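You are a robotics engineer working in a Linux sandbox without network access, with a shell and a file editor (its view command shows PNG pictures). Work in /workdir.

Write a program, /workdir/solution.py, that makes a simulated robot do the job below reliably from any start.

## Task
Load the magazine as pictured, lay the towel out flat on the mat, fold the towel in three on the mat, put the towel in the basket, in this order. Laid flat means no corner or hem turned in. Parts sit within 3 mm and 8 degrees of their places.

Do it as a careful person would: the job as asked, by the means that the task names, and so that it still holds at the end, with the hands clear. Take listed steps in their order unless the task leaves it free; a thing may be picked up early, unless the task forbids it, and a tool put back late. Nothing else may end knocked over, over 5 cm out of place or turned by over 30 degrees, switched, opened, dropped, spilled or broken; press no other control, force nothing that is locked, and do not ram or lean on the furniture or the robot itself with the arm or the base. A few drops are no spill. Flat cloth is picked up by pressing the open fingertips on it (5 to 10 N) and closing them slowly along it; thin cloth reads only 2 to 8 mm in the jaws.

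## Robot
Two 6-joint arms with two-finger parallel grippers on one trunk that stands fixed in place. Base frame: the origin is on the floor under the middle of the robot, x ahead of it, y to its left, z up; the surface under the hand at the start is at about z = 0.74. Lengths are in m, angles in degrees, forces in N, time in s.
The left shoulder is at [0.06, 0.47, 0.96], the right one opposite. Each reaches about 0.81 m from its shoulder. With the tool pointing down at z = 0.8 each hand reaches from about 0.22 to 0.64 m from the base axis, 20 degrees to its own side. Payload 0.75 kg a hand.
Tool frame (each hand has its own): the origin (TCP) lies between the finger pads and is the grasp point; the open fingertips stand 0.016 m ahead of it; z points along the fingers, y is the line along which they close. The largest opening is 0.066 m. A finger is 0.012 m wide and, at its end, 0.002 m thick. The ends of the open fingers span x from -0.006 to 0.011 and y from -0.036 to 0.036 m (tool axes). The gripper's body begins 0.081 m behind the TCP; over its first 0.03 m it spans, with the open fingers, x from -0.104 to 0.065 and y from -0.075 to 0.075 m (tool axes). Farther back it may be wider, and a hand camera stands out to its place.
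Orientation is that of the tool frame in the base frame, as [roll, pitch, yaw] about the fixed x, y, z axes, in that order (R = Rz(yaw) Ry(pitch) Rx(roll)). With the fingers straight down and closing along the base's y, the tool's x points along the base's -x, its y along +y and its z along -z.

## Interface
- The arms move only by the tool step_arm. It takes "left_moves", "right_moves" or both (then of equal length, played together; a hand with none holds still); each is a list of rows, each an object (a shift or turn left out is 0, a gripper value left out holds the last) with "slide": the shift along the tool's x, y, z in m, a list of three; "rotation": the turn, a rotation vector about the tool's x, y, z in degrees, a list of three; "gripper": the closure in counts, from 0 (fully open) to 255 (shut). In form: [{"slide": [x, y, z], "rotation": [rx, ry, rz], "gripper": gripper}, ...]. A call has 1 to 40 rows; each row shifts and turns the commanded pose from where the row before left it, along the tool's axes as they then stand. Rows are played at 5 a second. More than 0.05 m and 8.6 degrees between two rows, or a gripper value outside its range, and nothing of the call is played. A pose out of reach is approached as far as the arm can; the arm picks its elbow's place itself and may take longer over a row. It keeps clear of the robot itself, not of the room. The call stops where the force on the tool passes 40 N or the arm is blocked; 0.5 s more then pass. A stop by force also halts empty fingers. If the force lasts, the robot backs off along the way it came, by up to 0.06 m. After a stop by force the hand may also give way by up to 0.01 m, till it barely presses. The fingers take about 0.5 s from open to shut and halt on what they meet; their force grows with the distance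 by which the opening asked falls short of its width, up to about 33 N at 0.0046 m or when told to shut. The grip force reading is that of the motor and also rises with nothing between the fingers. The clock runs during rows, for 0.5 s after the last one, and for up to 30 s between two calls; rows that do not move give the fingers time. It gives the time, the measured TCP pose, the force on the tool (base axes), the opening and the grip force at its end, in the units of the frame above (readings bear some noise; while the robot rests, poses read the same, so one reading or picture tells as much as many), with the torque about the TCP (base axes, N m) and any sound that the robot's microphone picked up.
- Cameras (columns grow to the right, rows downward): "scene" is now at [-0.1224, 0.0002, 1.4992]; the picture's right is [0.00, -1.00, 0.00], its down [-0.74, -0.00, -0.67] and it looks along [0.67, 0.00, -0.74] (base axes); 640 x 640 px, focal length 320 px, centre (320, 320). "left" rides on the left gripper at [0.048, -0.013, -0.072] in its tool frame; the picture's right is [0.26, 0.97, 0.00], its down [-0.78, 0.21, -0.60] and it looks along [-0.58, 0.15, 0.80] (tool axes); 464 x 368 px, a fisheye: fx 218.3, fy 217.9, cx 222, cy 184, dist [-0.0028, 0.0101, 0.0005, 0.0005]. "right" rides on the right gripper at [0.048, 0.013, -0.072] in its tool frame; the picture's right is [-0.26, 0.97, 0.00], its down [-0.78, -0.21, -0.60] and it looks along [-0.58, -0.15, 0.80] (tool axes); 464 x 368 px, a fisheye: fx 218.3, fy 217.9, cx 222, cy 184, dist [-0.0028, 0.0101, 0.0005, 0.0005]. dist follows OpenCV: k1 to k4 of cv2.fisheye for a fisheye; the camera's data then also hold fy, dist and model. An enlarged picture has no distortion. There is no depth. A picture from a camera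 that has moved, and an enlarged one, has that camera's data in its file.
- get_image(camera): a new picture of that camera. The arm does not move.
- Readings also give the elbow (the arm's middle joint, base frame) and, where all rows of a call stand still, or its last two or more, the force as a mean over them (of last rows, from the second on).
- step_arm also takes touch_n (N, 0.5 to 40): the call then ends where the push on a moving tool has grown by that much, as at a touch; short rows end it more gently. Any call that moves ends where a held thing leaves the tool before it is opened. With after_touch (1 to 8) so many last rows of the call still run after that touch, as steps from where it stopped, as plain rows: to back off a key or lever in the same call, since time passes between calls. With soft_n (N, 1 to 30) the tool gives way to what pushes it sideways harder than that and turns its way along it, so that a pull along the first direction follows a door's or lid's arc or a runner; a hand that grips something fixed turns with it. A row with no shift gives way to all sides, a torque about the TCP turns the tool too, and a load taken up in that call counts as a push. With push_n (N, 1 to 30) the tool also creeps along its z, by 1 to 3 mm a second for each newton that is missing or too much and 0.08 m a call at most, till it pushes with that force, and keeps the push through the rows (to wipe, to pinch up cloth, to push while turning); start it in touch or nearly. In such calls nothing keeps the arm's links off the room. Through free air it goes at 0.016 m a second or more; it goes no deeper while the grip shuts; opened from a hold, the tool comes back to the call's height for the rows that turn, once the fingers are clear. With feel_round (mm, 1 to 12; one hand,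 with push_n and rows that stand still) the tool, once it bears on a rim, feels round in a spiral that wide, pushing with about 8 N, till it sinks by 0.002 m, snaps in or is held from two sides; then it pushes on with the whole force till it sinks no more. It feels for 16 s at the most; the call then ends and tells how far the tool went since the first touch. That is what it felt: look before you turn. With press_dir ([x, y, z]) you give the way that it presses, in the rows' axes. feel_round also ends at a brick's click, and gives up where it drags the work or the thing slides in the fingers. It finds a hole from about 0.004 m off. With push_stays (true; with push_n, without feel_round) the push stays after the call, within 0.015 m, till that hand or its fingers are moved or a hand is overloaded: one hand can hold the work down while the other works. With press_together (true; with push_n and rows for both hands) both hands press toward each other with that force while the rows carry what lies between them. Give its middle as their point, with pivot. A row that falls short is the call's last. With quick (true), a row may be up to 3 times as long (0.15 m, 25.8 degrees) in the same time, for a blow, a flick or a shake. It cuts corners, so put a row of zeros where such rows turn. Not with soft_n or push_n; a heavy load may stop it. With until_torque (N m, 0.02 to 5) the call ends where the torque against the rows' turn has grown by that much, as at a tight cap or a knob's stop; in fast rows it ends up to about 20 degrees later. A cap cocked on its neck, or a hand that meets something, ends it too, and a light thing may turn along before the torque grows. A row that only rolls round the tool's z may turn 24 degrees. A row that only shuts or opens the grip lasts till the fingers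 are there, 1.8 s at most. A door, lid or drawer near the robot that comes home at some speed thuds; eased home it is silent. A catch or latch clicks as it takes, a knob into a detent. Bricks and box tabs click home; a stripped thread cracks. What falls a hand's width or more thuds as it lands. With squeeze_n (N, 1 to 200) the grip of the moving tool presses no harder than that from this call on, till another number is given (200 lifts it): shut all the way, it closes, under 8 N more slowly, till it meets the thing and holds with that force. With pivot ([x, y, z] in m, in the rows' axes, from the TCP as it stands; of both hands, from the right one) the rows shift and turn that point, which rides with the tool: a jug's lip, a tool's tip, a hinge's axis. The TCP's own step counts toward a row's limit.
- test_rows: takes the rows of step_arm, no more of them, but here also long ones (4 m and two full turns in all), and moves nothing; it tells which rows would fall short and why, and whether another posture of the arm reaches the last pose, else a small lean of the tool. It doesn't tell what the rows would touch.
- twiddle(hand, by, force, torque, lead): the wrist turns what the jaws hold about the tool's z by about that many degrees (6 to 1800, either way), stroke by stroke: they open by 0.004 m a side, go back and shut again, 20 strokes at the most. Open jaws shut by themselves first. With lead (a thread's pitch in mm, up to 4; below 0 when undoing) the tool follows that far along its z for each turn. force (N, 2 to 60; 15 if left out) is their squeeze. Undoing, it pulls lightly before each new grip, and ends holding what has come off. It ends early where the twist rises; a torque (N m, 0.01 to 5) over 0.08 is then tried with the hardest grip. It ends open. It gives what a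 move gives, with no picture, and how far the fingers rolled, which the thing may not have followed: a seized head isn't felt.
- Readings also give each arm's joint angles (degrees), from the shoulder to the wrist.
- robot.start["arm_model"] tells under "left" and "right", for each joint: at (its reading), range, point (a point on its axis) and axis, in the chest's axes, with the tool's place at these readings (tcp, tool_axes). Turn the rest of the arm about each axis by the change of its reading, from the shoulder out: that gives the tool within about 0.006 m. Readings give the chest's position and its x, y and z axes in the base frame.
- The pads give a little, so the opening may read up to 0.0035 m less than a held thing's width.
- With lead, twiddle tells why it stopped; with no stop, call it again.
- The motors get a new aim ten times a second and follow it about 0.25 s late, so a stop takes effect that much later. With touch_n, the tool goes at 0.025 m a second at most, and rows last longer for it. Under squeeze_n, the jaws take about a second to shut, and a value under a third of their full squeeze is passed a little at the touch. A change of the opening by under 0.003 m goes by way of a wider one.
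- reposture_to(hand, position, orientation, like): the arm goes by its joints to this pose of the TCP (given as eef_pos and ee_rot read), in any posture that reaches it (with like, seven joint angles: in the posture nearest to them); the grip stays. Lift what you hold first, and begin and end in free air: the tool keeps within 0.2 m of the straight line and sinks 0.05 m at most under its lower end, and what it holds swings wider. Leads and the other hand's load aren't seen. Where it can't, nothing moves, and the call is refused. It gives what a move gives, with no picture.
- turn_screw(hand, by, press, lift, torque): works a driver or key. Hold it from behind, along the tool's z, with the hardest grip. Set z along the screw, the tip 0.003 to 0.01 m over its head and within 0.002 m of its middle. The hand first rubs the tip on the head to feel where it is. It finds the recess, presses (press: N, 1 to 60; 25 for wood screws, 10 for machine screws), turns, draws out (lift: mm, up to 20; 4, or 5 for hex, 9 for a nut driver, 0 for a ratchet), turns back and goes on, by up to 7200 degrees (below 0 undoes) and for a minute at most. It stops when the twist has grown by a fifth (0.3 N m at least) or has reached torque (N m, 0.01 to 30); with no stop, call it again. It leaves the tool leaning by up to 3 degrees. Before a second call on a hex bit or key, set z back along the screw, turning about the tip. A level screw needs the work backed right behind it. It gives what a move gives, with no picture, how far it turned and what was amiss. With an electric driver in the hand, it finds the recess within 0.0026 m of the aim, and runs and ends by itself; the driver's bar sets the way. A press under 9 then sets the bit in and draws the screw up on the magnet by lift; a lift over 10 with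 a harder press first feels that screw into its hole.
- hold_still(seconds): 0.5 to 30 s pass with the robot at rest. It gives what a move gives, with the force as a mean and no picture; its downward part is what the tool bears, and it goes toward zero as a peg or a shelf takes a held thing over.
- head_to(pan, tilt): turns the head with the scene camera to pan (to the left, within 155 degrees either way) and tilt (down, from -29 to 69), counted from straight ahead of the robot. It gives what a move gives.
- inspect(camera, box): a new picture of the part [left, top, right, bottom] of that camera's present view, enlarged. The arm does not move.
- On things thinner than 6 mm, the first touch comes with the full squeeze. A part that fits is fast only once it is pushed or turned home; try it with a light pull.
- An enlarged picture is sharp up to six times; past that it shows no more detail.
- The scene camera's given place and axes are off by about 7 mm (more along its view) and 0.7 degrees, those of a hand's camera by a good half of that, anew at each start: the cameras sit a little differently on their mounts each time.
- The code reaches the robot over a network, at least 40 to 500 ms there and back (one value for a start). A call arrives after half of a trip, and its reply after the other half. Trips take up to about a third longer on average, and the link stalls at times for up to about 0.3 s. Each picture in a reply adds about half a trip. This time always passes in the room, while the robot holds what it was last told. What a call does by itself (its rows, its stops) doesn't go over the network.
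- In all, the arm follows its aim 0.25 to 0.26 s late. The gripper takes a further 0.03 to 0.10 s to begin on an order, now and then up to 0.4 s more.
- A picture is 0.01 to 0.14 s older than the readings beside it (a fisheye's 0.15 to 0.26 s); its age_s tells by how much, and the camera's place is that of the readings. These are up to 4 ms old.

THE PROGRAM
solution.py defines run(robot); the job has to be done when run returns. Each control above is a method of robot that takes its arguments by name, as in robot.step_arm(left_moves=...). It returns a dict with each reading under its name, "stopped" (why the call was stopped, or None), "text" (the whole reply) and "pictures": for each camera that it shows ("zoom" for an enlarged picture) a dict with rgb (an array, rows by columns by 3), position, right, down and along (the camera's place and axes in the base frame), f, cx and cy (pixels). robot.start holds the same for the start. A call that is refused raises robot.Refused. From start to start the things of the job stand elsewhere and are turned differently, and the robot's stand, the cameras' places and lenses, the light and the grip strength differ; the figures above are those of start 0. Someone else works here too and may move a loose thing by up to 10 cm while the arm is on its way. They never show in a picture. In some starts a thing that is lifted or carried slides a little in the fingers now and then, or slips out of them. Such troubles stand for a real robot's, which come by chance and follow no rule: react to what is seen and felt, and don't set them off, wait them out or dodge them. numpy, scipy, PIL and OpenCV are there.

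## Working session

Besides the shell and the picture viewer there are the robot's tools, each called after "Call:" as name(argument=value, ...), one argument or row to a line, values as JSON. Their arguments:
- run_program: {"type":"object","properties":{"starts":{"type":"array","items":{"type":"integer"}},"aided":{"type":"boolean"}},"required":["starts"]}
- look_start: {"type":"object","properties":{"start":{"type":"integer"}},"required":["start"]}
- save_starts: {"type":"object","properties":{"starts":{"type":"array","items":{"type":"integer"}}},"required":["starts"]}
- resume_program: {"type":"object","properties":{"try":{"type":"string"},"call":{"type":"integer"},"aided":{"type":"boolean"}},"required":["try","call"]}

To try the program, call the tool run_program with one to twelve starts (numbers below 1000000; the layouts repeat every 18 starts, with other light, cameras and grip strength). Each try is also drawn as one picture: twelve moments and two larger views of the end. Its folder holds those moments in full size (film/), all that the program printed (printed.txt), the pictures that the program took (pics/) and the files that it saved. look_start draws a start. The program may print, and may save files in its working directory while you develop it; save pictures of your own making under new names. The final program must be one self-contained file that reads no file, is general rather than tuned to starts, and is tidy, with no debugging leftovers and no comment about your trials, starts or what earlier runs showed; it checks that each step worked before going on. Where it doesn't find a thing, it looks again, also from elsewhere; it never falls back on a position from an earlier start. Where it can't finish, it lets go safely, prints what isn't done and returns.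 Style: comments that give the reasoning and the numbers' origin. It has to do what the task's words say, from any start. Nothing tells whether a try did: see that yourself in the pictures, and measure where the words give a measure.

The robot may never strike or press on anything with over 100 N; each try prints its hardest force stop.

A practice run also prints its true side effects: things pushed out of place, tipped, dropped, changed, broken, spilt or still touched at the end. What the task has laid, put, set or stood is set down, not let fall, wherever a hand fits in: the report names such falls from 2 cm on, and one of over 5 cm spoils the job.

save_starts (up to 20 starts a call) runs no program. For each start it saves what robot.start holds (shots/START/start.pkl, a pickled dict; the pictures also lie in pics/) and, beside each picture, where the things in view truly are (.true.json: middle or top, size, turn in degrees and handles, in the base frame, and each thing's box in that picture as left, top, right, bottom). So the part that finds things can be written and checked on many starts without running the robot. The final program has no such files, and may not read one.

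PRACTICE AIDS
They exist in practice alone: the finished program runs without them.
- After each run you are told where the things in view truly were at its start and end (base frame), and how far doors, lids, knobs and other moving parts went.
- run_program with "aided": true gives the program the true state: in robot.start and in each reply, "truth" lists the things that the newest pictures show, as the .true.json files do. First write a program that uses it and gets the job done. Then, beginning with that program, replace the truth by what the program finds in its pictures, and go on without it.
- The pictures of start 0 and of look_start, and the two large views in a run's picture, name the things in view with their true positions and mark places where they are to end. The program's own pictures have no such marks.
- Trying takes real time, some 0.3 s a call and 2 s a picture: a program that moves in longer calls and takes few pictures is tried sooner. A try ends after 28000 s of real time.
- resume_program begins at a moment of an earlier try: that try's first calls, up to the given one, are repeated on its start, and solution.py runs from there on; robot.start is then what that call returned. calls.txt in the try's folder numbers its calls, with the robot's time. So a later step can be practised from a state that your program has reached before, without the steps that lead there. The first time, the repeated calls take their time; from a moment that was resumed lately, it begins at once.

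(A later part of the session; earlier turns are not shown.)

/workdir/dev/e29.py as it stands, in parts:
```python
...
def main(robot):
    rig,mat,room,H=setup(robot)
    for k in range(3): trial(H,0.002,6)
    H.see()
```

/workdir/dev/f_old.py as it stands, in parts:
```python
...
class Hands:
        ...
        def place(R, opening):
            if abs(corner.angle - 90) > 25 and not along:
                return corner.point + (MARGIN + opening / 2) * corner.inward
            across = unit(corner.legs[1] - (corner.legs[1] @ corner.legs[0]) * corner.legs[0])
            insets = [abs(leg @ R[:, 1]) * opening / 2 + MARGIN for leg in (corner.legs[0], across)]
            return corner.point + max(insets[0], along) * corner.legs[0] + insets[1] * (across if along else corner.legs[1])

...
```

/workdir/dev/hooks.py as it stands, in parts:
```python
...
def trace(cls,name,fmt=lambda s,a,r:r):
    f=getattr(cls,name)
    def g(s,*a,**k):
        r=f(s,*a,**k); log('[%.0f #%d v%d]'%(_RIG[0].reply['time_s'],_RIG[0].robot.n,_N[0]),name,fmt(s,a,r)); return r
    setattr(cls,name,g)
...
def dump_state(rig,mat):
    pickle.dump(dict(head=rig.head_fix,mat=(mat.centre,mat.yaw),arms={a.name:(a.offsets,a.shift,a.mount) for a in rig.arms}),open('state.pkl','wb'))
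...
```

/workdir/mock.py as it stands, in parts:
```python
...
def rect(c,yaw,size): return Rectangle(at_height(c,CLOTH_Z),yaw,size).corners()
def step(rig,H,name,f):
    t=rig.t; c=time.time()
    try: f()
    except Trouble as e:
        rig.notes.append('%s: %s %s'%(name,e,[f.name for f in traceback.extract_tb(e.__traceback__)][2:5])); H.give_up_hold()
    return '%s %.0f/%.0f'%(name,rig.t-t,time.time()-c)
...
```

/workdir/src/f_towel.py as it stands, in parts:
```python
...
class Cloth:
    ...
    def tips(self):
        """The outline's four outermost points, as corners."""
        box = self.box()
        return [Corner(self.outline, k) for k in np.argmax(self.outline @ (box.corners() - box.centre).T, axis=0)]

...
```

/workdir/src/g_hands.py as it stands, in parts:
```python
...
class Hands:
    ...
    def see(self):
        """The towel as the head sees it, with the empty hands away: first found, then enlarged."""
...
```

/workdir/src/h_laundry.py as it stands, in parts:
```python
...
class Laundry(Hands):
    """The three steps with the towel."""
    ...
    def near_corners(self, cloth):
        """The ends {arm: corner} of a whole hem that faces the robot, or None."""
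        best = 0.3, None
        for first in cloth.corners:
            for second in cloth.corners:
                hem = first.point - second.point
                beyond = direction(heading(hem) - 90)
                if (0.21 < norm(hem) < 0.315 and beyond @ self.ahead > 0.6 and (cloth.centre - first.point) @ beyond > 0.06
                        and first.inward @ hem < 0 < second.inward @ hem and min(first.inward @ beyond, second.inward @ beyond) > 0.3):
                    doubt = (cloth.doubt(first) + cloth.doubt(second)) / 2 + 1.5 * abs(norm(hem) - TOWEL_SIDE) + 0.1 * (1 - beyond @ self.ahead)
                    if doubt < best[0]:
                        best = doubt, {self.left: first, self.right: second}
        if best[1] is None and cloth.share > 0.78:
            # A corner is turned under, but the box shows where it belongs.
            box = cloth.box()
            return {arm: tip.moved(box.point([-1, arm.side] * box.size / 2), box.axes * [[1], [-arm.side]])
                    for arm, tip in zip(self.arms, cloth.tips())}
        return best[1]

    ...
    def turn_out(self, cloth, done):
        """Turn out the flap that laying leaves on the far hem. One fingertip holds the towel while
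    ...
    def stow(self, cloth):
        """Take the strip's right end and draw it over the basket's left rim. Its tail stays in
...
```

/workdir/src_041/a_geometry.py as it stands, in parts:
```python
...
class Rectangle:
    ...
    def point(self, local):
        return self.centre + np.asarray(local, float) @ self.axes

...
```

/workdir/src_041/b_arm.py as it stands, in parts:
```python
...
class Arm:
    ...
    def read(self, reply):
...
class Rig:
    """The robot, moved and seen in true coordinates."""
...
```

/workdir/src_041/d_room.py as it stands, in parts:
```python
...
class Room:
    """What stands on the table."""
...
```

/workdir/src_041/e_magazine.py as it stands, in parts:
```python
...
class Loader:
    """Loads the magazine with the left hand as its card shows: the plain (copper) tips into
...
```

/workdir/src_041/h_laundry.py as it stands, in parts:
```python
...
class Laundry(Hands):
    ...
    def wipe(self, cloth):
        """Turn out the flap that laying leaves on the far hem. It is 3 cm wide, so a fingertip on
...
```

```bash
cd /workdir && cat src/e_magazine.py; cat dev/tr_mag.py dev/e15.py dev/tr_tow.py dev/e27.py; cat mock.py mk.sh
```

```text
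# ----------------------------------------------------------------------------
# Loading the magazine
# ----------------------------------------------------------------------------

# A tip is a short cylinder under a dome; the cover is a clear disc with a yellow rim and hub.
TIP_RADIUS, TIP_SHANK = 0.008, 0.015
TIP_HEIGHT = TIP_SHANK + TIP_RADIUS
COVER_RADIUS, HUB_RADIUS, HUB_HEIGHT, HOLE_RADIUS = 0.062, 0.0172, 0.020, 0.0057


def tip_outline(base, axis, eye):
    """Points and outward normals of a tip's outline as seen from `eye`, for one or many bases.
    The first 9 are on the dome, the next 9 on the foot, the last 6 on the sides."""
    base = np.asarray(base, float)[..., None, :]
    sight = unit(eye - base - TIP_SHANK / 2 * axis)
    side = unit(np.cross(axis, sight))
    angles = np.radians(np.linspace(10, 170, 9))[:, None]
    front = np.cross(side, axis) * np.where(sight @ axis < 0, -1, 1)[..., None]
    dome = np.cos(angles) * side + np.sin(angles) * np.cross(sight, side)
    foot = np.cos(angles) * side + np.sin(angles) * front
    flanks = np.array([[-1], [1]] * 3) * side
    heights = TIP_SHANK * np.r_[[1] * 9, [0] * 9, 0.2, 0.2, 0.5, 0.5, 0.8, 0.8][:, None]
    points = base + heights * axis + TIP_RADIUS * np.concatenate([dome, foot, flanks], -2)
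    return points, np.concatenate([dome, unit(np.cos(angles) * side - np.sin(angles) * np.cross(sight, side)), flanks], -2)


def tip_scores(view, bases, axis=UP):
    """How well a tip's outline fits the picture at each base, from 0 to 1: the colour must
    change across the outline all round, and be alike just outside it."""
    scale = view.f[0] / norm(bases.mean(0) - view.p)
    image = np.log(blur(view.rgb, max(0.0006 * scale, 0.7)) + 8)
    points, normals = tip_outline(bases, axis, view.p)
    pixels = view.project(points + 0.0045 * normals)
    inner, outer = (sample(image, view.project(points + step * normals)) for step in (-0.0015, 0.0015))
    step, beyond = norm(inner - outer), norm(sample(image, pixels) - outer)
    return (np.clip((step - beyond) / 0.25, -0.5, 1) * view.inside(pixels)).mean(-1)


def is_copper(view, base, axis=UP):
    points = base + np.linspace(0.3, 0.9, 7)[:, None] * TIP_HEIGHT * axis
    r, g, b = sample(blur(view.rgb, 1.5), view.project(points)).mean(0)
    return r > 1.35 * b


def hidden_pixels(view, room, cover):
    """Mask of the picture's parts that show the magazine, the card or the cover's hub."""
    magazine, card = room.magazine, room.card
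    plate = Rectangle(at_height(magazine.centre, PLATE_Z), magazine.yaw, [PLATE_SIDE] * 2).corners()
    circle = np.array([direction(a) for a in range(0, 360, 20)])
    foot = card.corners()[:2]
    solids = [np.vstack([plate, plate - 0.008 * UP]),
              np.vstack([magazine.centre + 0.06 * circle + z * UP for z in (-0.012, 0.011)]),
              np.vstack([foot, foot + CARD_HEIGHT * (UP + np.tan(CARD_LEAN) * card.axes[0])])]
    if cover is not None:
        solids.append(np.vstack([cover + HUB_RADIUS * circle + z * UP for z in (0, HUB_HEIGHT)]))
    mask = np.zeros(view.rgb.shape[:2], np.uint8)
    for solid in solids:
        cv2.fillConvexPoly(mask, cv2.convexHull(np.round(view.project(solid)).astype(np.int32)), 1)
    return mask


def find_tips(view, centre, half, hidden=None):
    """The upright tips on a square of the table, best first. None is sought in the mask `hidden`."""
    plan = Plan(centre, half, 0.002)
    bases = plan.grid(TABLE_Z)
    scores = tip_scores(view, bases.reshape(-1, 3)).reshape(plan.size, -1).astype(np.float32)
    if hidden is not None:
        scores[sample(hidden, view.project(bases + TIP_SHANK * UP)) > 0] = 0
    tips = []
    while scores.max() > 0.66:
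        cell = cv2.minMaxLoc(scores)[3]
        tips.append(Part(plan.points(cell, TABLE_Z), "plain" if is_copper(view, plan.points(cell, TABLE_Z)) else "coated"))
        cv2.circle(scores, cell, 7, 0, -1)
    return tips


def yellowness(rgb):
    r, g, b = np.moveaxis(blur(rgb, 0.8), -1, 0)
    return np.clip((np.minimum(r, 1.3 * g) - b) / (r + b + 30) - 2 * np.maximum(r - 1.5 * g, 0) / (r + 30), 0, 1)


def find_cover(view, centre, half, z=TABLE_Z):
    """The middle of the cover's underside on a level square, by its yellow rim and hub, or None."""
    plan = Plan(centre, half, 0.001)
    yellow = yellowness(view.rgb)
    radius = norm(np.dstack(np.meshgrid(*[np.arange(-70, 71) * plan.cell] * 2)))

    def mean(height, inner, outer):
        ring = ((radius >= inner) & (radius < outer)).astype(np.float32)
        return cv2.filter2D(plan.draw(view, z + height, yellow), -1, ring / ring.sum())

    rim = mean(0.003, COVER_RADIUS - 0.0015, COVER_RADIUS + 0.0015) - mean(0.003, COVER_RADIUS + 0.005, COVER_RADIUS + 0.008)
    _, score, _, cell = cv2.minMaxLoc(np.minimum(rim, mean(HUB_HEIGHT, 0.007, 0.013)))
    return plan.points(cell, z) if score > 0.08 else None


YAWS = np.arange(-150, 91, 15)      # what the left wrist reaches all over its side


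class Part:
    """A loose part that stands on its foot: a plain or a coated tip, or the cover."""

    def __init__(self, foot, kind):
        self.foot, self.kind, self.is_tip = foot, kind, kind != "cover"
        self.radius, self.height = (TIP_RADIUS, TIP_HEIGHT) if self.is_tip else (HUB_RADIUS, HUB_HEIGHT)

    def grip(self, lean):
        """From the foot to the finger ends. A tip is held as low as leaves the fingers' lower
        corners over the cup's rim when it is nearly home; the hub, clear of the cover's disc."""
        return ((0.010 if self.is_tip else 0.008) + 0.006 * abs(np.sin(np.radians(lean)))) * UP

    def locate(self, view, foot, reach, held=False):
        """The foot's place by the part's outline near `foot`, or None."""
        if self.is_tip:
            points, normals = tip_outline(foot, UP, view.p)
            used = np.r_[1:8, 10:17] if held else slice(None)       # the fingers hide the flanks
            shift, share = place_outline(view, points[used], normals[used], reach, False)
        else:
            # The hub's light top, against its hole and against the ground beyond it.
            ways = np.array([direction(heading(foot - view.p) + a) for a in range(-180, 180, 15)])
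            far = ways[9:16]
            shift, share = place_outline(view, foot + HUB_HEIGHT * UP + np.vstack([HOLE_RADIUS * ways, HUB_RADIUS * far]),
                                         np.vstack([ways, -far]), reach, True)
        return foot + shift if share > 0.45 else None

    def carrying(self, magazine, goal, yaws, lean):
        """The hand's poses that carry the part to over its place: low, so that it has little
        way to fall, and round the pin."""
        centre = magazine.centre
        distance, first = norm((self.foot - centre)[:2]), heading(self.foot - centre)
        # 1 cm over standing tips; then 7 mm over those in their cups, or over the pin.
        low = max(TABLE_Z + TIP_HEIGHT + 0.010, self.foot[2] + 0.015)
        high, rise = (CUP_FLOOR_Z + TIP_HEIGHT + 0.007, 0.09) if self.is_tip else (PIN_Z + 0.007, 0.09)
        feet = [at_height(self.foot, low)]
        if distance > rise + (0.03 if self.is_tip else 0.07):
            feet.append(at_height(centre + (rise + (0.02 if self.is_tip else 0.06)) * direction(first), low))
        if not self.is_tip:
            feet.append(at_height(feet[-1], CUP_FLOOR_Z + TIP_HEIGHT))
        feet.append(at_height(centre + min(distance, rise) * direction(first), high))
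        swing = wrap(heading(goal - centre) - first)
        if self.is_tip and abs(swing) > 60:
            feet.append(at_height(centre + 0.055 * direction(first + swing / 2), high))
        feet = np.array(feet + [at_height(goal, high)])
        way = np.r_[0, np.cumsum(norm(np.diff(feet, axis=0)) + 1e-6)]
        return [(foot + self.grip(lean), pointing(np.interp(gone, [0, way[-1]], yaws), lean)) for foot, gone in zip(feet, way)]


def fit_cup(view, cup, R):
    """A cup's place by those edges that a hand over it, with axes R, leaves in sight; or None."""
    ways = np.array([direction(heading(R[:, 0]) + a) for a in range(-66, 67, 11)] * 2)
    outward = np.repeat([1, -1], 13)
    points = cup + np.repeat([CUP_OUTER, CUP_INNER], 13)[:, None] * ways
    # A wall that faces the camera is bounded by its foot, any other by its rim.
    points[:, 2] = np.where(np.sum((view.p - points) * ways, 1) * outward > 0, CUP_FLOOR_Z + 0.0005, CUP_RIM_Z - 0.001)
    shift, share = place_outline(view, points, outward[:, None] * ways, 0.006, True)
    return cup + shift if share > 0.6 else None


class Loader:
    """Loads the magazine with the left hand as its card shows: the plain (copper) tips into
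    the black cups, the coated (grey) ones into the blue cups, then the cover onto the pin."""

    def __init__(self, rig, room):
        self.rig, self.room, self.arm, self.magazine = rig, room, rig.left, room.magazine
        self.filled, self.tips, self.cover = set(), [], None
        self.shifts = []            # where the hand's camera saw cups, against the head's
        self.failures = []          # (foot, yaw) of the attempts that came to nothing

    def free_cups(self, kind):
        """Farthest first: the near ones leave most freedom for tips that are awkward to take."""
        cups = [k for k in range(CUP_COUNT) if k not in self.filled and self.magazine.blue[k] == (kind == "coated")]
        return sorted(cups, key=lambda k: -norm(self.magazine.cups[k] - self.arm.shoulder))

    def note_obstacles(self):
        feet = [tip.foot for tip in self.tips] + [self.magazine.cups[k] for k in self.filled]
        self.room.posts = [(foot, TIP_RADIUS, foot[2] + TIP_HEIGHT, TIP_RADIUS) for foot in feet]
        if self.cover is not None:
            foot = self.cover.foot
            self.room.posts += [(foot, HUB_RADIUS, foot[2] + HUB_HEIGHT, 0), (foot, COVER_RADIUS + 0.002, foot[2] + 0.006, 0)]

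    def survey(self):
        """Find the loose parts anew: with the head, and behind the magazine with the hand."""
        rig, room, arm = self.rig, self.room, self.arm
        withdraw(rig, room, arm)
        middle = room.mat.centre + [0.02, 0.42, 0]
        view = rig.look_over(middle, 0.32)
        cover = find_cover(view, middle, 0.4)
        self.cover = None if cover is None else Part(cover, "cover")
        found = find_tips(view, middle, 0.34, hidden_pixels(view, room, cover))
        wanted = {kind: len(self.free_cups(kind)) for kind in ("plain", "coated")}

        def best(kind):
            return [tip for tip in found if tip.kind == kind][:wanted[kind]]

        self.tips = best("plain") + best("coated")
        self.note_obstacles()
        if len(self.tips) < sum(wanted.values()):
            p = at_height(self.magazine.centre, TABLE_Z + 0.17)
            travel(rig, room, arm, p, arm.leaned_out(p, pointing(0, 22)), MAX_OPENING)
            behind = self.magazine.centre + [0.08, 0.02, 0]
            view = rig.close_up(arm, behind, 0.16)
            found += [tip for tip in find_tips(view, behind, 0.12, hidden_pixels(view, room, cover))
                      if all(norm(tip.foot - other.foot) > 0.014 for other in found)]
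            self.tips = best("plain") + best("coated")
            self.note_obstacles()

    def stances(self, part, foot, lean, spare):
        """The yaws, each with a cost, at which the hand fits round the part at this foot."""
        arm, p, outward = self.arm, foot + part.grip(lean), heading(foot - self.arm.shoulder)
        found = []
        for yaw in YAWS:
            R = pointing(yaw, lean)
            if all(arm.reaches(p + step, R) for step in (0.008 * direction(outward), 0.035 * UP)):
                free = self.room.clearance(p, R, 2 * part.radius + spare, skip=part.foot)
                if free > 0.002:
                    # Narrow gaps count against a yaw, and so does a nearly straight wrist, which turns wildly.
                    straight = max(15 - np.degrees(abs(arm.solve(p, R)[4])), 0)
                    failed = sum(norm(foot - other) < 0.01 and abs(yaw - tried) < 20 for other, tried in self.failures)
                    found.append((abs(wrap(yaw - outward)) + 8000 * max(0.008 - free, 0) + 5 * straight + 80 * failed, yaw))
        return found

    def plan(self, part, goal):
        """The hand's yaws at the part and at its place, and its lean, which has to be the same at
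        both; None if there are none. Upright fingers that face away from the shoulder are best."""
        for lean in sorted(range(-24, 37, 4), key=lambda lean: abs(lean) + 10 * (lean < 0)):
            places = self.stances(part, goal, lean, 0.008)
            picks = self.stances(part, part.foot, lean, 0.014) if places else []
            pairs = sorted((cost + other + abs(pick - place) / 2, pick, place) for cost, pick in picks for other, place in places)
            for _, *yaws in pairs[:8]:
                joints = self.arm.solve(part.foot + part.grip(lean), pointing(yaws[0], lean))
                if self.room.passable(self.arm, joints, part.carrying(self.magazine, goal, yaws, lean), 2 * part.radius, part.foot):
                    return yaws, lean
        return None

    def holds(self, part):
        """The jaws read up to 3.5 mm less than what they hold (robot's data)."""
        return abs(self.arm.opening - 2 * part.radius + 0.0015) < 0.003

    def pick(self, part, yaw, lean):
        """Look at the part from just over it, take it and lift it 15 mm. Returns its foot in
        the tool's axes, or None if it is not there or not held."""
        rig, arm, grip = self.rig, self.arm, part.grip(lean)
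        travel(rig, self.room, arm, part.foot + (part.height + 0.014) * UP, pointing(yaw, lean), min(2 * part.radius + 0.028, MAX_OPENING))
        view = rig.close_up(arm, part.foot + 0.01 * UP, part.radius + 0.022)
        if part.is_tip:
            seen = [tip.foot for tip in find_tips(view, part.foot, 0.012) if tip.kind == part.kind]
            foot = part.locate(view, seen[0], 0.002) if seen else None
        else:
            foot = part.locate(view, part.foot, 0.01)
        if foot is None:
            return None
        part.foot = foot
        rig.go(arm, foot + grip + 0.012 * UP, speed=0.06, opening=2 * part.radius + 0.014)
        rig.correct(arm)
        rig.go(arm, foot + grip, speed=0.04)
        if abs((arm.pose()[0] - foot - grip)[2]) > 0.0015:
            # The first correction can overshoot; the second starts from a settled arm.
            rig.correct(arm)
            rig.go(arm, foot + grip + 0.012 * UP, speed=0.06)
            rig.go(arm, foot + grip, speed=0.04)
        p, R = arm.pose()
        held = R.T @ (foot - p) * [1, 0, 1]         # the jaws centre it between them
        rig.grip(arm, 0.0, rest=3)
        if self.holds(part):
            rig.go(arm, foot + grip + 0.015 * UP, speed=0.08, rest=1)
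            p, R = arm.pose()
            seen = part.locate(rig.close_up(arm, p + R @ held + 0.01 * UP, part.radius + 0.022), p + R @ held, 0.005, held=True)
            if self.holds(part):
                return held if seen is None else R.T @ (seen - p)
        self.let_go(part)
        return None

    def let_go(self, part):
        rig, arm = self.rig, self.arm
        above = arm.aim()[0] + 0.025 * UP
        rig.grip(arm, 2 * part.radius + 0.009, rest=1)
        # The robot stops once when it notices that the part stays behind.
        if rig.go(arm, above, speed=0.06):
            rig.go(arm, above, speed=0.06)

    def insert(self, part, held, goal, mouth):
        """Lower the held part's foot through the height `mouth` to `goal`; True once it is in."""
        rig, arm = self.rig, self.arm
        hand = goal - arm.aim()[1] @ held
        # A part that has caught stays at the mouth; one that is halfway is as good as in.
        slack = min((mouth - goal[2]) / 2, 0.006)

        def short_by(z):
            p, R = arm.pose()
            return (p + R @ held)[2] - z

        for z in (mouth + 0.011, mouth + 0.003):
            rig.go(arm, hand + (z - goal[2]) * UP, speed=0.04)
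            rig.correct(arm)
        # In steps of about 1 cm, so that a part that has caught is pressed with a few newtons only.
        for z in np.linspace(mouth, goal[2], int(round((mouth - goal[2]) / 0.012)) + 1)[1:]:
            if rig.go(arm, hand + (z - goal[2]) * UP, speed=0.025) or short_by(z) > slack:
                rig.take(rig.robot.step_arm(left_moves=[{"slide": [0.0, 0.0, 0.0]}] * 3, push_n=8, feel_round=4,
                                            press_dir=(arm.tcp[1].T @ -UP).tolist()))
                rig.anchor(arm)
                break
        return short_by(goal[2]) < slack

    def move(self, part, goal, yaws, lean):
        """Take a part to its place; True if it was let go there."""
        rig, arm = self.rig, self.arm
        self.failures.append((part.foot, yaws[0]))      # of no account once the part has left that place
        held = self.pick(part, yaws[0], lean)
        if held is None:
            return False
        path = part.carrying(self.magazine, goal, yaws, lean)
        stopped = rig.move({arm: path}, speed=0.15, rest=1)
        for _ in range(3):
            if stopped or not self.holds(part):
                break
            if part.is_tip:
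                cup = fit_cup(rig.close_up(arm, goal + 0.02 * UP, 0.032), goal, arm.pose()[1])
                if cup is not None:
                    self.shifts.append(cup - goal)
            shift = self.shifts[-1] if part.is_tip and cup is not None else np.median(self.shifts or [np.zeros(3)], axis=0)
            # A tip goes as deep as leaves the fingers over the rim; the last millimetres it settles by itself.
            spare = max(0.0015 + (part.grip(lean) + path[-1][1] @ held)[2], 0.0005) if part.is_tip else 0
            if self.insert(part, held, goal + shift + spare * UP, CUP_RIM_Z if part.is_tip else PIN_Z):
                arrived = self.holds(part)
                self.let_go(part)
                return arrived
            stopped = rig.move({arm: path[-1:]}, speed=0.05, rest=1)
        if self.holds(part):
            # It would not go in: back to where it stood, to be taken anew.
            rig.move({arm: path[::-1] + [(part.foot - path[0][1] @ held, path[0][1])]}, speed=0.06)
        self.let_go(part)
        return False

    def load(self, kind):
        """Fill the free cups for one kind of tip."""
        for _ in range(16):
            cups = self.free_cups(kind)
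            if not cups:
                return
            tips = sorted((tip for tip in self.tips if tip.kind == kind), key=lambda tip: -norm(tip.foot - self.arm.shoulder))
            jobs = ((tip, k, self.plan(tip, self.magazine.cups[k])) for k in cups for tip in tips)
            tip, k, plan = next((job for job in jobs if job[2]), (None, None, None))
            if plan and self.move(tip, self.magazine.cups[k], *plan):
                self.filled.add(k)
                self.tips.remove(tip)
                self.note_obstacles()
            else:
                self.survey()
        raise Trouble("not all %s tips are in the magazine" % kind)

    def close(self):
        """Put the cover on, and see that it lies on the post."""
        goal = at_height(self.magazine.centre, POST_Z)
        for _ in range(4):
            plan = self.cover and self.plan(self.cover, goal)
            if plan and self.move(self.cover, goal, *plan):
                self.cover.foot = goal
                self.note_obstacles()
            withdraw(self.rig, self.room, self.arm)
            seen = find_cover(self.rig.look_over(goal, 0.1), goal, 0.09, POST_Z)
            if seen is not None and norm(seen - goal) < 0.005:
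                return
            self.survey()
        raise Trouble("the cover is not on the magazine")

    def run(self):
        self.survey()
        self.load("plain")
        self.load("coated")
        self.close()
trace(Loader,'survey',lambda s,a,r:([t.kind[0] for t in s.tips],s.cover and s.cover.foot))
trace(Loader,'pick',lambda s,a,r:(a[0].kind,a[0].foot,int(a[1]),a[2],None if r is None else mm(r),s.arm.opening))
trace(Loader,'insert',lambda s,a,r:(r,mm(s.shifts[-1]),mm(s.arm.pose()[0]+s.arm.pose()[1]@a[1]-a[2])))
trace(Loader,'move')
def main(robot):
    rig,mat=begin(robot); rig.look(); room=Room(rig,mat); log('call',rig.robot.n)
    try: Loader(rig,room).run()
    except Trouble as e: print(e)
    print('call',rig.robot.n)
def cs(c): return '(%d,%d) %d° %d/%d'%(*c.point[:2]*1e3,c.angle,*np.array(c.lengths)*1e3)
def _pn(s,a,r):
    return '; '.join('%s at %s close %d lean %d open %d -> %.1f slope %.1f'%(arm.name,mm(g.p[:2]),heading(g.inward),np.degrees(np.arccos(-g.R[2,2])),g.opening*1e3,arm.opening*1e3,g.slope) for arm,g in a[0].items())
trace(Hands,'pinch',_pn)
def _see(s,a,r):
    tt(); b=r.box(); return 'area %.2f box %s %s %.0f '%(r.share,mm(b.centre[:2]),mm(b.size),b.yaw)+(' | '.join(cs(c) for c in r.tips())+' flat %s out %.0f'%(r.lies_flat(),s.mat.outside(r.outline).max()*1e3) if r.share>0.7 else ' | '.join(cs(c)+' d%.2f'%r.doubt(c) for c in r.corners))
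trace(Hands,'see',_see)
trace(Hands,'tug',lambda s,a,r:(tt(),[[mm(p[:2]) for p in x] for x in a[0].values()],r)[1:])
trace(Hands,'press',lambda s,a,r:[(k.name[0],mm(h),mm((k.pose()[0]-k.aim()[0])[2]),k.force[2]) for k,h in r.items()])
def _peek(s): s.rig.look_at([s.left.pose()[0]+[0,0.08,0.03],s.right.pose()[0]-[0,0.08,0.36]]); tt('hanging')
def _hang(s,a,r):
    _peek(s); return mm(r)
trace(Laundry,'hang',_hang)
def enter(cls,name):
    f=getattr(cls,name)
    def g(s,*a,**k):
        log('[%.0f #%d v%d]'%(_RIG[0].reply['time_s'],_RIG[0].robot.n,_N[0]),'STEP',name)
        if name in ('open_out','lay_again') and _RIG[0].reply['time_s']>LIMIT: raise SystemError('limit')
        try: return f(s,*a,**k)
        except Trouble as e:
            import traceback; log('TROUBLE',repr(e),[f.name for f in traceback.extract_tb(e.__traceback__)][1:]); raise
    setattr(cls,name,g)
LIMIT=480
for n_ in ('open_out','lay_again','wipe','smooth','fold','stow'): enter(Laundry,n_)
def tt(tag=''):
    rig=_RIG[0]; c,o=towel_truth(rig) if hasattr(rig,'truth') and hasattr(rig,'tshift') else (None,None)
    if c is not None: log('[%.0f #%d v%d]'%(rig.reply['time_s'],rig.robot.n,_N[0]),tag,'truth',((c-[0,0,0.744])*1000).round().astype(int).tolist(),o)

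_m0=Hands.move
def _mv(s,*a,**k):
    import sys; f=sys._getframe(1); who=f.f_code.co_name
    r=_m0(s,*a,**k)
    if who=='pinch' and 'rows' in k and any(g.step for g in f.f_locals['grips'].values()):
        log('  close',[(x.name[0],mm(x.opening),mm(x.pose()[0]-x.aim()[0]),x.force) for x in a[0]])
    if who=='pinch' and 'rows' not in k and any(g.step for g in f.f_locals['grips'].values()): s.rig.close_up(s.right,s.right.pose()[0],0.08)
    return r
Hands.move=_mv
def main(robot):
    rig,mat=begin(robot); rig.look(); room=Room(rig,mat); H=Laundry(rig,room)
    H.fold(H.lay_flat()); cl=H.see()
    for k in range(2):
        try: H.stow(cl); break
        except Trouble: H.give_up_hold(); cl=H.see()
    H.see()
import sys,traceback,time
from dv import *
import lib; lib.log=lib.tt=lambda *a:None
class MRig(Rig):
    def __init__(s,k):
        st=pickle.load(open('shots/%d/start.pkl'%k,'rb'))
        class R0: start=st
        Rig.__init__(s,R0); s.head=View(st['pictures']['scene']); s.scene=s.head; s.poly=None; s.t=0; s.minclear=9; s.notes=[]
        for a in s.arms: a.goal=a.solve(*parked(a)); a.joints=a.goal.copy()
    def play(s,steps,persist=False):
        for st in steps:
            for a,(j,o) in st.items():
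                p,R=a.pose_of(j)
                if abs(j[4])<np.radians(5) and np.abs(j-a.goal)[3]>0.08: s.notes.append('sing '+a.name[0]+' '+'/'.join([f.name for f in traceback.extract_stack()][-6:-3]))
                a.goal=j; a.joints=j.copy()
                if o is not None: a.opening=max(o,0.002)
                low=0.006*abs(R[2,0])+(a.opening/2)*abs(R[2,1])
                if p[2]-low<MAT_Z+0.0035:
                    try: a.joints=a.solve(at_height(p,MAT_Z+0.0035+low),R,j)
                    except OutOfReach: pass
                c=s.room.clearance(*a.pose(),a.opening)
                if c<-0.002: s.notes.append('hit %s %s %.0f'%(a.name[0],'/'.join([f.name for f in traceback.extract_stack()][-6:-3]),c*1e3//5*5))
            d=cdist(hand_points(*s.left.aim())[::2],hand_points(*s.right.aim())[::2]).min()
            if d<0.012: s.notes.append('hands '+[f.name for f in traceback.extract_stack()][-4])
        s.t+=len(steps)*0.2+0.8
    def render(s,v):
        v.rgb=np.full((640,640,3),120,np.uint8); P=np.array(s.poly); P=np.vstack([np.linspace(a,b,20) for a,b in zip(P,np.roll(P,-1,0))])
        cv2.fillPoly(v.rgb,[(v.project(P)*16).astype(np.int32)],(200,60,50),cv2.LINE_AA,4); return v
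    def look(s,arm=None): import copy; s.scene=s.render(copy.copy(s.head)); return s.scene
    def above(s,c,half):
        return s.render(View(dict(rgb=np.zeros((2,2,3)),position=at_height(c,MAT_Z+1),right=[0,-1,0],down=[-1,0,0],along=[0,0,-1],f=300/half,cx=320,cy=320)))
    def look_over(s,c,half): return s.above(c,half)
    def look_at(s,p): return None
    def close_up(s,arm,p,r): return s.above(p,r)
def make(k):
    T=start_truth(k); g=lambda n:[t for t in T if t['name']==n]
    mat=Rectangle(g('mat')[0]['top'],0,[.36,.36]); room=Room.__new__(Room); room.mat=mat; room.posts=[]
    rig=MRig(k); room.card=Rectangle(mat.centre+[0.21,0.15,0],0,[0,0.42]); room.magazine=Magazine(mat.centre[0]+0.07,mat.centre[1]+0.288,0); b=g('basket')[0]; room.basket=Rectangle(at_height(b.get('top',b.get('centre')),TABLE_Z),b['turn'] if 'turn' in b else b['yaw'],BASKET_SIZE)
    room.posts=[(room.magazine.centre,0.062,TABLE_Z+0.05,0)]
    rig.room=room; return rig,Laundry(rig,room),g
def rect(c,yaw,size): return Rectangle(at_height(c,CLOTH_Z),yaw,size).corners()
def step(rig,H,name,f):
    t=rig.t; c=time.time()
    try: f()
    except Trouble as e:
        rig.notes.append('%s: %s %s'%(name,e,[f.name for f in traceback.extract_tb(e.__traceback__)][2:5])); H.give_up_hold()
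    return '%s %.0f/%.0f'%(name,rig.t-t,time.time()-c)
if __name__=='__main__':
  for k in map(int,sys.argv[1].split(',')):
    rig,H,g=make(k); out=[]; tw=np.array(np.mean(g('towel')[0]['own_corners'],0)); rng=np.random.default_rng(k)
    rig.poly=rect(tw,rng.uniform(0,90),[.17,.17]); t0,l0=H.trail,H.lay; n=[0]
    def trail(i):
        t0(i); A=at_height(H.right.aim()[0],CLOTH_Z); d=direction(90+rng.uniform(0,20)); e=np.cross(UP,d); rig.poly=[A-0.02*d,A+0.26*d+0.09*e,A+0.35*d,A+0.26*d-0.09*e]
    def lay_away(*a):
        l0(*a); A,Q=[at_height(x.aim()[0],CLOTH_Z) for x in (H.right,H.left)]; n[0]+=1
        if n[0]==1: rig.poly=[A,Q,(A+Q)/2-[0.225,0,0]]
        else: rig.poly=rect((A+Q)/2-[0.112,0,0],rng.uniform(-5,5),[.272,.296])
    H.trail,H.lay=trail,lay_away
    out.append(step(rig,H,'open',lambda:H.open_out(H.see())))
    out.append(step(rig,H,'place',lambda:H.lay_again(H.near_corners(H.see()))) if n[0]==2 else '')
    out.append(step(rig,H,'wipe',lambda:H.wipe(H.see())))
    rig.poly=rect(H.place.centre,1,[.296,.275]); out.append(step(rig,H,'smooth',lambda:H.smooth(H.see(),[])))
    rig.poly=rect(H.place.centre,1,[.275,.296]); out.append(step(rig,H,'smooth',lambda:H.smooth(H.see(),[])))
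    rig.poly=rect(H.place.centre,1,[.296,.296]); out.append(step(rig,H,'fold',lambda:H.fold(H.see())))
    rig.poly=rect(H.place.point([-0.095,0]),1,[.115,.296]); out.append(step(rig,H,'stow',lambda:H.stow(H.see())))
    print(k,H.mat.centre[:2],H.mat.local(H.place.centre),' '.join(out),sorted(set(rig.notes)),flush=True)
#!/bin/bash
cd /workdir; (python3 mock.py 0,1,2,3,4,5,6,7,8 > o1.txt 2>&1 & python3 mock.py 9,10,11,12,13,14,15,16,17 > o2.txt 2>&1; wait); cat o1.txt o2.txt | cut -c1-${1:-420}
```

```bash
cd /workdir && ls; ls runs 2>/dev/null | tr '\n' ' ' | cut -c1-1500; cat lg.sh; cat dv.py | head -60
```

```text
build.sh
chk.py
corn.pkl
cornD.pkl
dev
dv.py
fits.pkl
lg.sh
lib.py
m.png
m0.png
m1.png
m2.png
mk.sh
mkstate.py
mock.py
mont.py
o1.txt
o2.txt
pics
plot.py
pst.py
runs
sh.py
shots
solution.py
src
src_034
src_035
src_041
start0
t1.py
t10.py
t11.py
t12.py
t13.py
t14.py
t15.py
t16.py
t17.py
t18.py
t2.py
t20.py
t21.py
t22.py
t23.py
t24.py
t25.py
t26.py
t27.py
t28.py
t29.py
t3.py
t4.py
t5.py
t6.py
t6b.py
t7.py
t8.py
t9.py
002_start0 003_start0 004_start1 004_start11 004_start12 004_start13 004_start2 004_start3 004_start5 004_start6 005_start0 006_start0 006_start4 006_start7 006_start9 007_start0 007_start9 008_start0 008_start12 008_start5 009_start0 009_start12 009_start2 009_start4 009_start5 009_start8 010_start0 010_start12 010_start8 011_start0 012_start0 012_start12 012_start5 012_start8 013_start8 014_start0 014_start10 014_start12 014_start17 014_start3 014_start8 015_start11 015_start12 015_start15 015_start3 015_start4 015_start6 016_start0 016_start11 016_start12 016_start2 016_start5 016_start8 017_start0 017_start11 017_start12 017_start2 017_start5 017_start8 018_start0 018_start11 018_start12 018_start2 018_start5 018_start8 019_start0 020_start0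 021_start0 022_start0 023_start0 024_start0 025_start0 026_start0 027_start0 028_start0 029_start0 029_start11 029_start12 029_start2 029_start5 029_start8 030_start0 031_start0 032_start0 032_start11 032_start12 032_start2 032_start5 032_start8 033_start0 034_start1 034_start11 034_start12 034_start2 034_start4 034_start5 035_start1 035_start11 035_start12 035_start2 035_start4 035_start5 036_start1 037_start1 038_start1 039_start1 040_start1 041_start0 041_start12 041_start2 041_start4 041_start5 041_start9 042_start0 043_start0 044_start12 045_start12 046_start12 
#!/bin/bash
# lg.sh RUN pattern width starts...
r=$1; p=$2; w=$3; shift 3
for s in "$@"; do echo == $s; grep -E "$p" runs/${r}_start$s/log.txt | sed 's/array//g; s/^\[[0-9]* #/[/; s/np.float64//g; s/the commanded pose is now the measured one//' | cut -c1-$w; done
from lib import *
import pickle,glob
np.set_printoptions(precision=4,suppress=True,linewidth=170)
def load(f):
    d=pickle.load(open(f,'rb')); v=View.__new__(View); v.__dict__.update(d); v.rgb=cv2.imdecode(d['rgb'],1)[...,::-1].copy(); v.file=f; v.n=int(f[-7:-4]); return v
def views(run,who=None,cam=None):
    out=[]
    for f in sorted(glob.glob(f'runs/{run}/v[0-9]*.pkl')):
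        d=pickle.load(open(f,'rb'))
        if (who is None or who in d['who']) and (cam is None or d['cam']==cam): out.append(load(f))
    return out
def sheet(ims,out='m.png',cols=4,w=450,labels=None):
    T=[]
    for k,i in enumerate(ims):
        lab=labels[k] if labels else ''
        if isinstance(i,View): lab=lab or i.file[5:-4].replace('start','s')+' %.0fs'%i.t; i=i.rgb
        if i.ndim==2: i=np.dstack([np.clip(i*(255 if i.max()<=1 else 1),0,255).astype(np.uint8)]*3)
        i=cv2.resize(i,(w,int(i.shape[0]*w/i.shape[1])),interpolation=cv2.INTER_AREA if w<i.shape[1] else cv2.INTER_CUBIC); i=np.ascontiguousarray(i)
        cv2.putText(i,lab,(3,13),0,0.45,(255,255,0),1,cv2.LINE_AA); T.append(i)
    h=max(i.shape[0] for i in T); W=np.zeros((h*((len(T)+cols-1)//cols),w*cols,3),np.uint8)
    for k,i in enumerate(T): W[k//cols*h:k//cols*h+i.shape[0],k%cols*w:k%cols*w+w]=i
    cv2.imwrite(out,W[...,::-1])
import json
def start_truth(s):
    T=json.load(open(glob.glob(f'shots/{s%18}/pics/*scene*.true.json')[0]))
    return T['things'] if isinstance(T,dict) else T
def state(run): return pickle.load(open(f'runs/{run}/state.pkl','rb'))
def shift_of(run):
    s=int(run.split('start')[1]); return state(run)['mat'][0]-[t for t in start_truth(s) if t['name']=='mat'][0]['top']
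def mark(v,P,col=(0,255,0),r=4,names=None):
    for k,p in enumerate(np.atleast_2d(v.project(P))):
        if not np.all(np.abs(p)<5000): continue
        cv2.circle(v.rgb,tuple(np.round(p).astype(int)),r,col,1)
        if names is not False: cv2.putText(v.rgb,str(k if names is None else names[k]),tuple(np.round(p+5).astype(int)),0,0.5,col)
def offline(run,k=0):
    """arms, mat and room of an earlier run"""
    st=state(run); mat=Rectangle(st['mat'][0],st['mat'][1],[.36,.36]); s0=pickle.load(open('shots/%d/start.pkl'%(int(run.split('start')[1])%18),'rb'))
    arms=[Arm(n,s0) for n in ('left','right')]
    for a in arms: a.offsets,a.shift,a.mount=st['arms'][a.name]
    class FR:
        def look_over(s,c,h): return views(run,'find_magazine')[k]
    r=FR(); r.scene=views(run,'look','scene')[2]
    return arms,mat,Room(r,mat)
```

```bash
cd /workdir && cat > src/z_main.py <<'EOF'


# ----------------------------------------------------------------------------
# The whole job
# ----------------------------------------------------------------------------

STEPS = {"loaded": "load the magazine", "flat": "lay the towel flat",
         "folded": "fold the towel in three", "stowed": "put the towel in the basket"}


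def attempt(robot, step, *arguments):
    """Do a step; if it gives up, say why. Returns whether it came to its end."""
    try:
        step(*arguments)
    except (Trouble, robot.Refused) as reason:
        print("Giving up, as %s." % reason)
        return False
    return True


def run(robot):
    rig, done = Rig(robot), []
    try:
        room = Room(rig, calibrate(rig))
    except (Trouble, robot.Refused) as reason:
        print("Giving up, as %s." % reason)
    else:
        loader, laundry = Loader(rig, room), Laundry(rig, room)
        loaded = attempt(robot, loader.run)
        # The towel does not depend on the magazine, so it is done in any case.
        if not attempt(robot, laundry.run, done):
            attempt(robot, laundry.give_up_hold)
        done += ["loaded"] * loaded
        for arm in rig.arms:
            attempt(robot, withdraw, rig, room, arm)
    missing = [text for step, text in STEPS.items() if step not in done]
    print("Not done: %s." % "; ".join(missing) if missing else "All four steps are done.")
EOF
python3 - <<'EOF'
import re
s=open('src/h_laundry.py').read()
s=s.replace("for arm, tip in zip(self.arms, cloth.tips())}","for arm, tip in zip(self.arms, cloth.tips()[::-1])}")
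open('src/h_laundry.py','w').write(s)
s=open('dev/tr_tow.py').read()
s=s.replace("'wipe'","'turn_out'").replace("LIMIT=480","LIMIT=1300")
s+='''
trace(Laundry,'is_stowed'); trace(Laundry,'is_folded')
'''
open('dev/tr_tow.py','w').write(s)
s=open('mock.py').read()
s=s.replace("H.wipe(H.see())","H.turn_out(H.see(),[])")
s=s.replace("out.append(step(rig,H,'stow',lambda:H.stow(H.see())))","""cl=H.see(); p0=H.pinch
    def pinch(*a):
        r=p0(*a); rig.poly=rect(H.place.point([-0.095,0.1]),1,[.115,.1]); return r
    H.pinch=pinch; out.append(step(rig,H,'stow',lambda:H.stow(cl)))""")
open('mock.py','w').write(s)
EOF
cat > mkwhole.sh <<'EOF'
#!/bin/bash
cd /workdir; sed 's/^def run(robot)/def main(robot)/' src/z_main.py > dev/whole.py
cat >> dev/whole.py <<'EOT'
_cal=calibrate
def calibrate(rig):
    mat=_cal(rig); dump_state(rig,mat)
    if 'truth' in rig.robot.start: rig.tshift=mat.centre-[x for x in rig.robot.start['truth'] if x['name']=='mat'][0]['top']
    return mat
EOT
./build.sh dev/tr_mag.py dev/tr_tow.py dev/whole.py
EOF
chmod +x mkwhole.sh; ./mkwhole.sh; ./mk.sh 300 | grep -v '\[\]'; for s in 3 4 6 11 12 15; do echo == $s; grep -cE "pick" runs/015_start$s/log.txt;  grep -E "left the tool|None|False|survey" runs/015_start$s/log.txt | cut -c1-200 | head -12; done
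```

```text
undefined STATE 2331
4 [0.52  0.025] [0. 0.] open 111/1 place 65/1 wipe 30/1 smooth 30/0 smooth 29/0 fold 43/1 stow 44/0 ['sing r step/<lambda>/stow']
8 [ 0.42  -0.125] [0. 0.] open 112/1 place 66/1 wipe 29/0 smooth 30/0 smooth 30/0 fold 41/1 stow 40/0 ['hands hover']
14 [ 0.42  -0.125] [0. 0.] open 112/1 place 66/1 wipe 29/0 smooth 31/0 smooth 30/0 fold 41/1 stow 41/0 ['hands hover']
== 3
12
[86 #50 v24] survey (['p', 'p', 'p', 'p', 'p', 'c', 'c', 'c', 'c', 'c'], array([0.5744, 0.4365, 0.74  ]))
[120 #65 v27] insert (np.False_, array([ 1.3, -2. ,  0. ]), array([ 1.6, -1.3,  6.9]))
[136 #72 v28] insert (np.False_, array([ 1.3, -1.7,  0. ]), array([ 1.5, -1.5,  4.6]))
[154 #79 v29] insert (np.False_, array([ 1.3, -2.1,  0. ]), array([ 1.6, -1.3,  5.1]))
[165 #83 v29] move False
[170 #86 v30] survey (['p', 'p', 'p', 'p', 'p', 'c', 'c', 'c', 'c', 'c'], array([0.5744, 0.4365, 0.74  ]))
== 4
11
[85 #50 v24] survey (['p', 'p', 'p', 'p', 'p', 'c', 'c', 'c', 'c', 'c'], array([0.556 , 0.5899, 0.74  ]))
== 6
12
[80 #52 v26] survey (['p', 'p', 'p', 'p', 'p', 'c', 'c', 'c', 'c', 'c'], array([0.4695, 0.3291, 0.74  ]))
[119 #67 v29] insert (np.False_, array([-0.5,  0.6,  0. ]), array([ 1.3, -0.9,  5.1]))
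[141 #74 v30] insert (np.False_, array([-0.3,  0.6,  0. ]), array([ 2. , -1.4,  4.9]))
[158 #81 v31] insert (np.False_, array([-0.5,  0.8,  0. ]), array([ 4.5, -2.1,  6.4]))
[167 #85 v31] move False
[173 #88 v32] survey (['p', 'p', 'p', 'p', 'p', 'c', 'c', 'c', 'c', 'c'], array([0.4695, 0.3291, 0.74  ]))
== 11
15
[78 #50 v24] survey (['p', 'p', 'p', 'p', 'p', 'c', 'c', 'c', 'c', 'c'], array([0.5727, 0.4661, 0.74  ]))
[192 #137 v40] pick ('coated', array([0.4647, 0.3331, 0.74  ]), -90, 0, None, 0.0438)
[192 #137 v40] move False
[197 #140 v41] survey (['c', 'c', 'c', 'c', 'c'], array([0.5727, 0.4661, 0.74  ]))
[204 #143 v42] pick ('coated', array([0.4647, 0.3331, 0.74  ]), -90, 0, None, 0.0438)
[204 #143 v42] move False
[209 #146 v43] survey (['c', 'c', 'c', 'c', 'c'], array([0.5727, 0.4661, 0.74  ]))
[290 #212 v56] survey (['c'], array([0.5727, 0.4661, 0.74  ]))
[290 #213 v57] survey (['c'], array([0.5727, 0.4661, 0.74  ]))
[299 #216 v58] pick ('coated', array([0.4647, 0.3331, 0.74  ]), -90, 0, None, 0.0442)
[299 #216 v58] move False
[304 #219 v59] survey (['c'], array([0.5727, 0.4661, 0.74  ]))
== 12
12
[82 #50 v24] survey (['p', 'p', 'p', 'p', 'p', 'c', 'c', 'c', 'c', 'c'], array([0.6981, 0.4461, 0.74  ]))
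[90 #53 v25] pick ('plain', array([0.6171, 0.3271, 0.74  ]), -15, 24, None, 0.044)
[90 #53 v25] move False
[96 #56 v26] survey (['p', 'p', 'p', 'p', 'p', 'c', 'c', 'c', 'c', 'c'], array([0.6981, 0.4461, 0.74  ]))
[138 #87 v32] insert (np.False_, array([1.7, 2.6, 0. ]), array([2.2, 0.3, 5.5]))
== 15
13
[82 #51 v25] survey (['p', 'p', 'p', 'p', 'p', 'c', 'c', 'c', 'c', 'c'], array([0.5497, 0.5473, 0.74  ]))
[109 #70 v29] pick ('plain', array([0.4547, 0.2043, 0.74  ]), -30, 0, None, 0.0446)
[109 #70 v29] move False
[115 #73 v30] survey (['p', 'p', 'p', 'p', 'c', 'c', 'c', 'c', 'c'], array([0.5497, 0.5473, 0.74  ]))
[225 #154 v45] insert (np.False_, array([2.1, 1.9, 0. ]), array([-0.4,  0.9,  3.6]))
[236 #161 v46] insert (np.False_, array([2.2, 2. , 0. ]), array([1.1, 0.2, 3.9]))
[253 #168 v47] insert (np.False_, array([2.4, 2.2, 0. ]), array([0. , 0.5, 3.6]))
[262 #172 v47] move False
[267 #175 v48] survey (['c', 'c', 'c', 'c', 'c'], array([0.5497, 0.5473, 0.74  ]))
```

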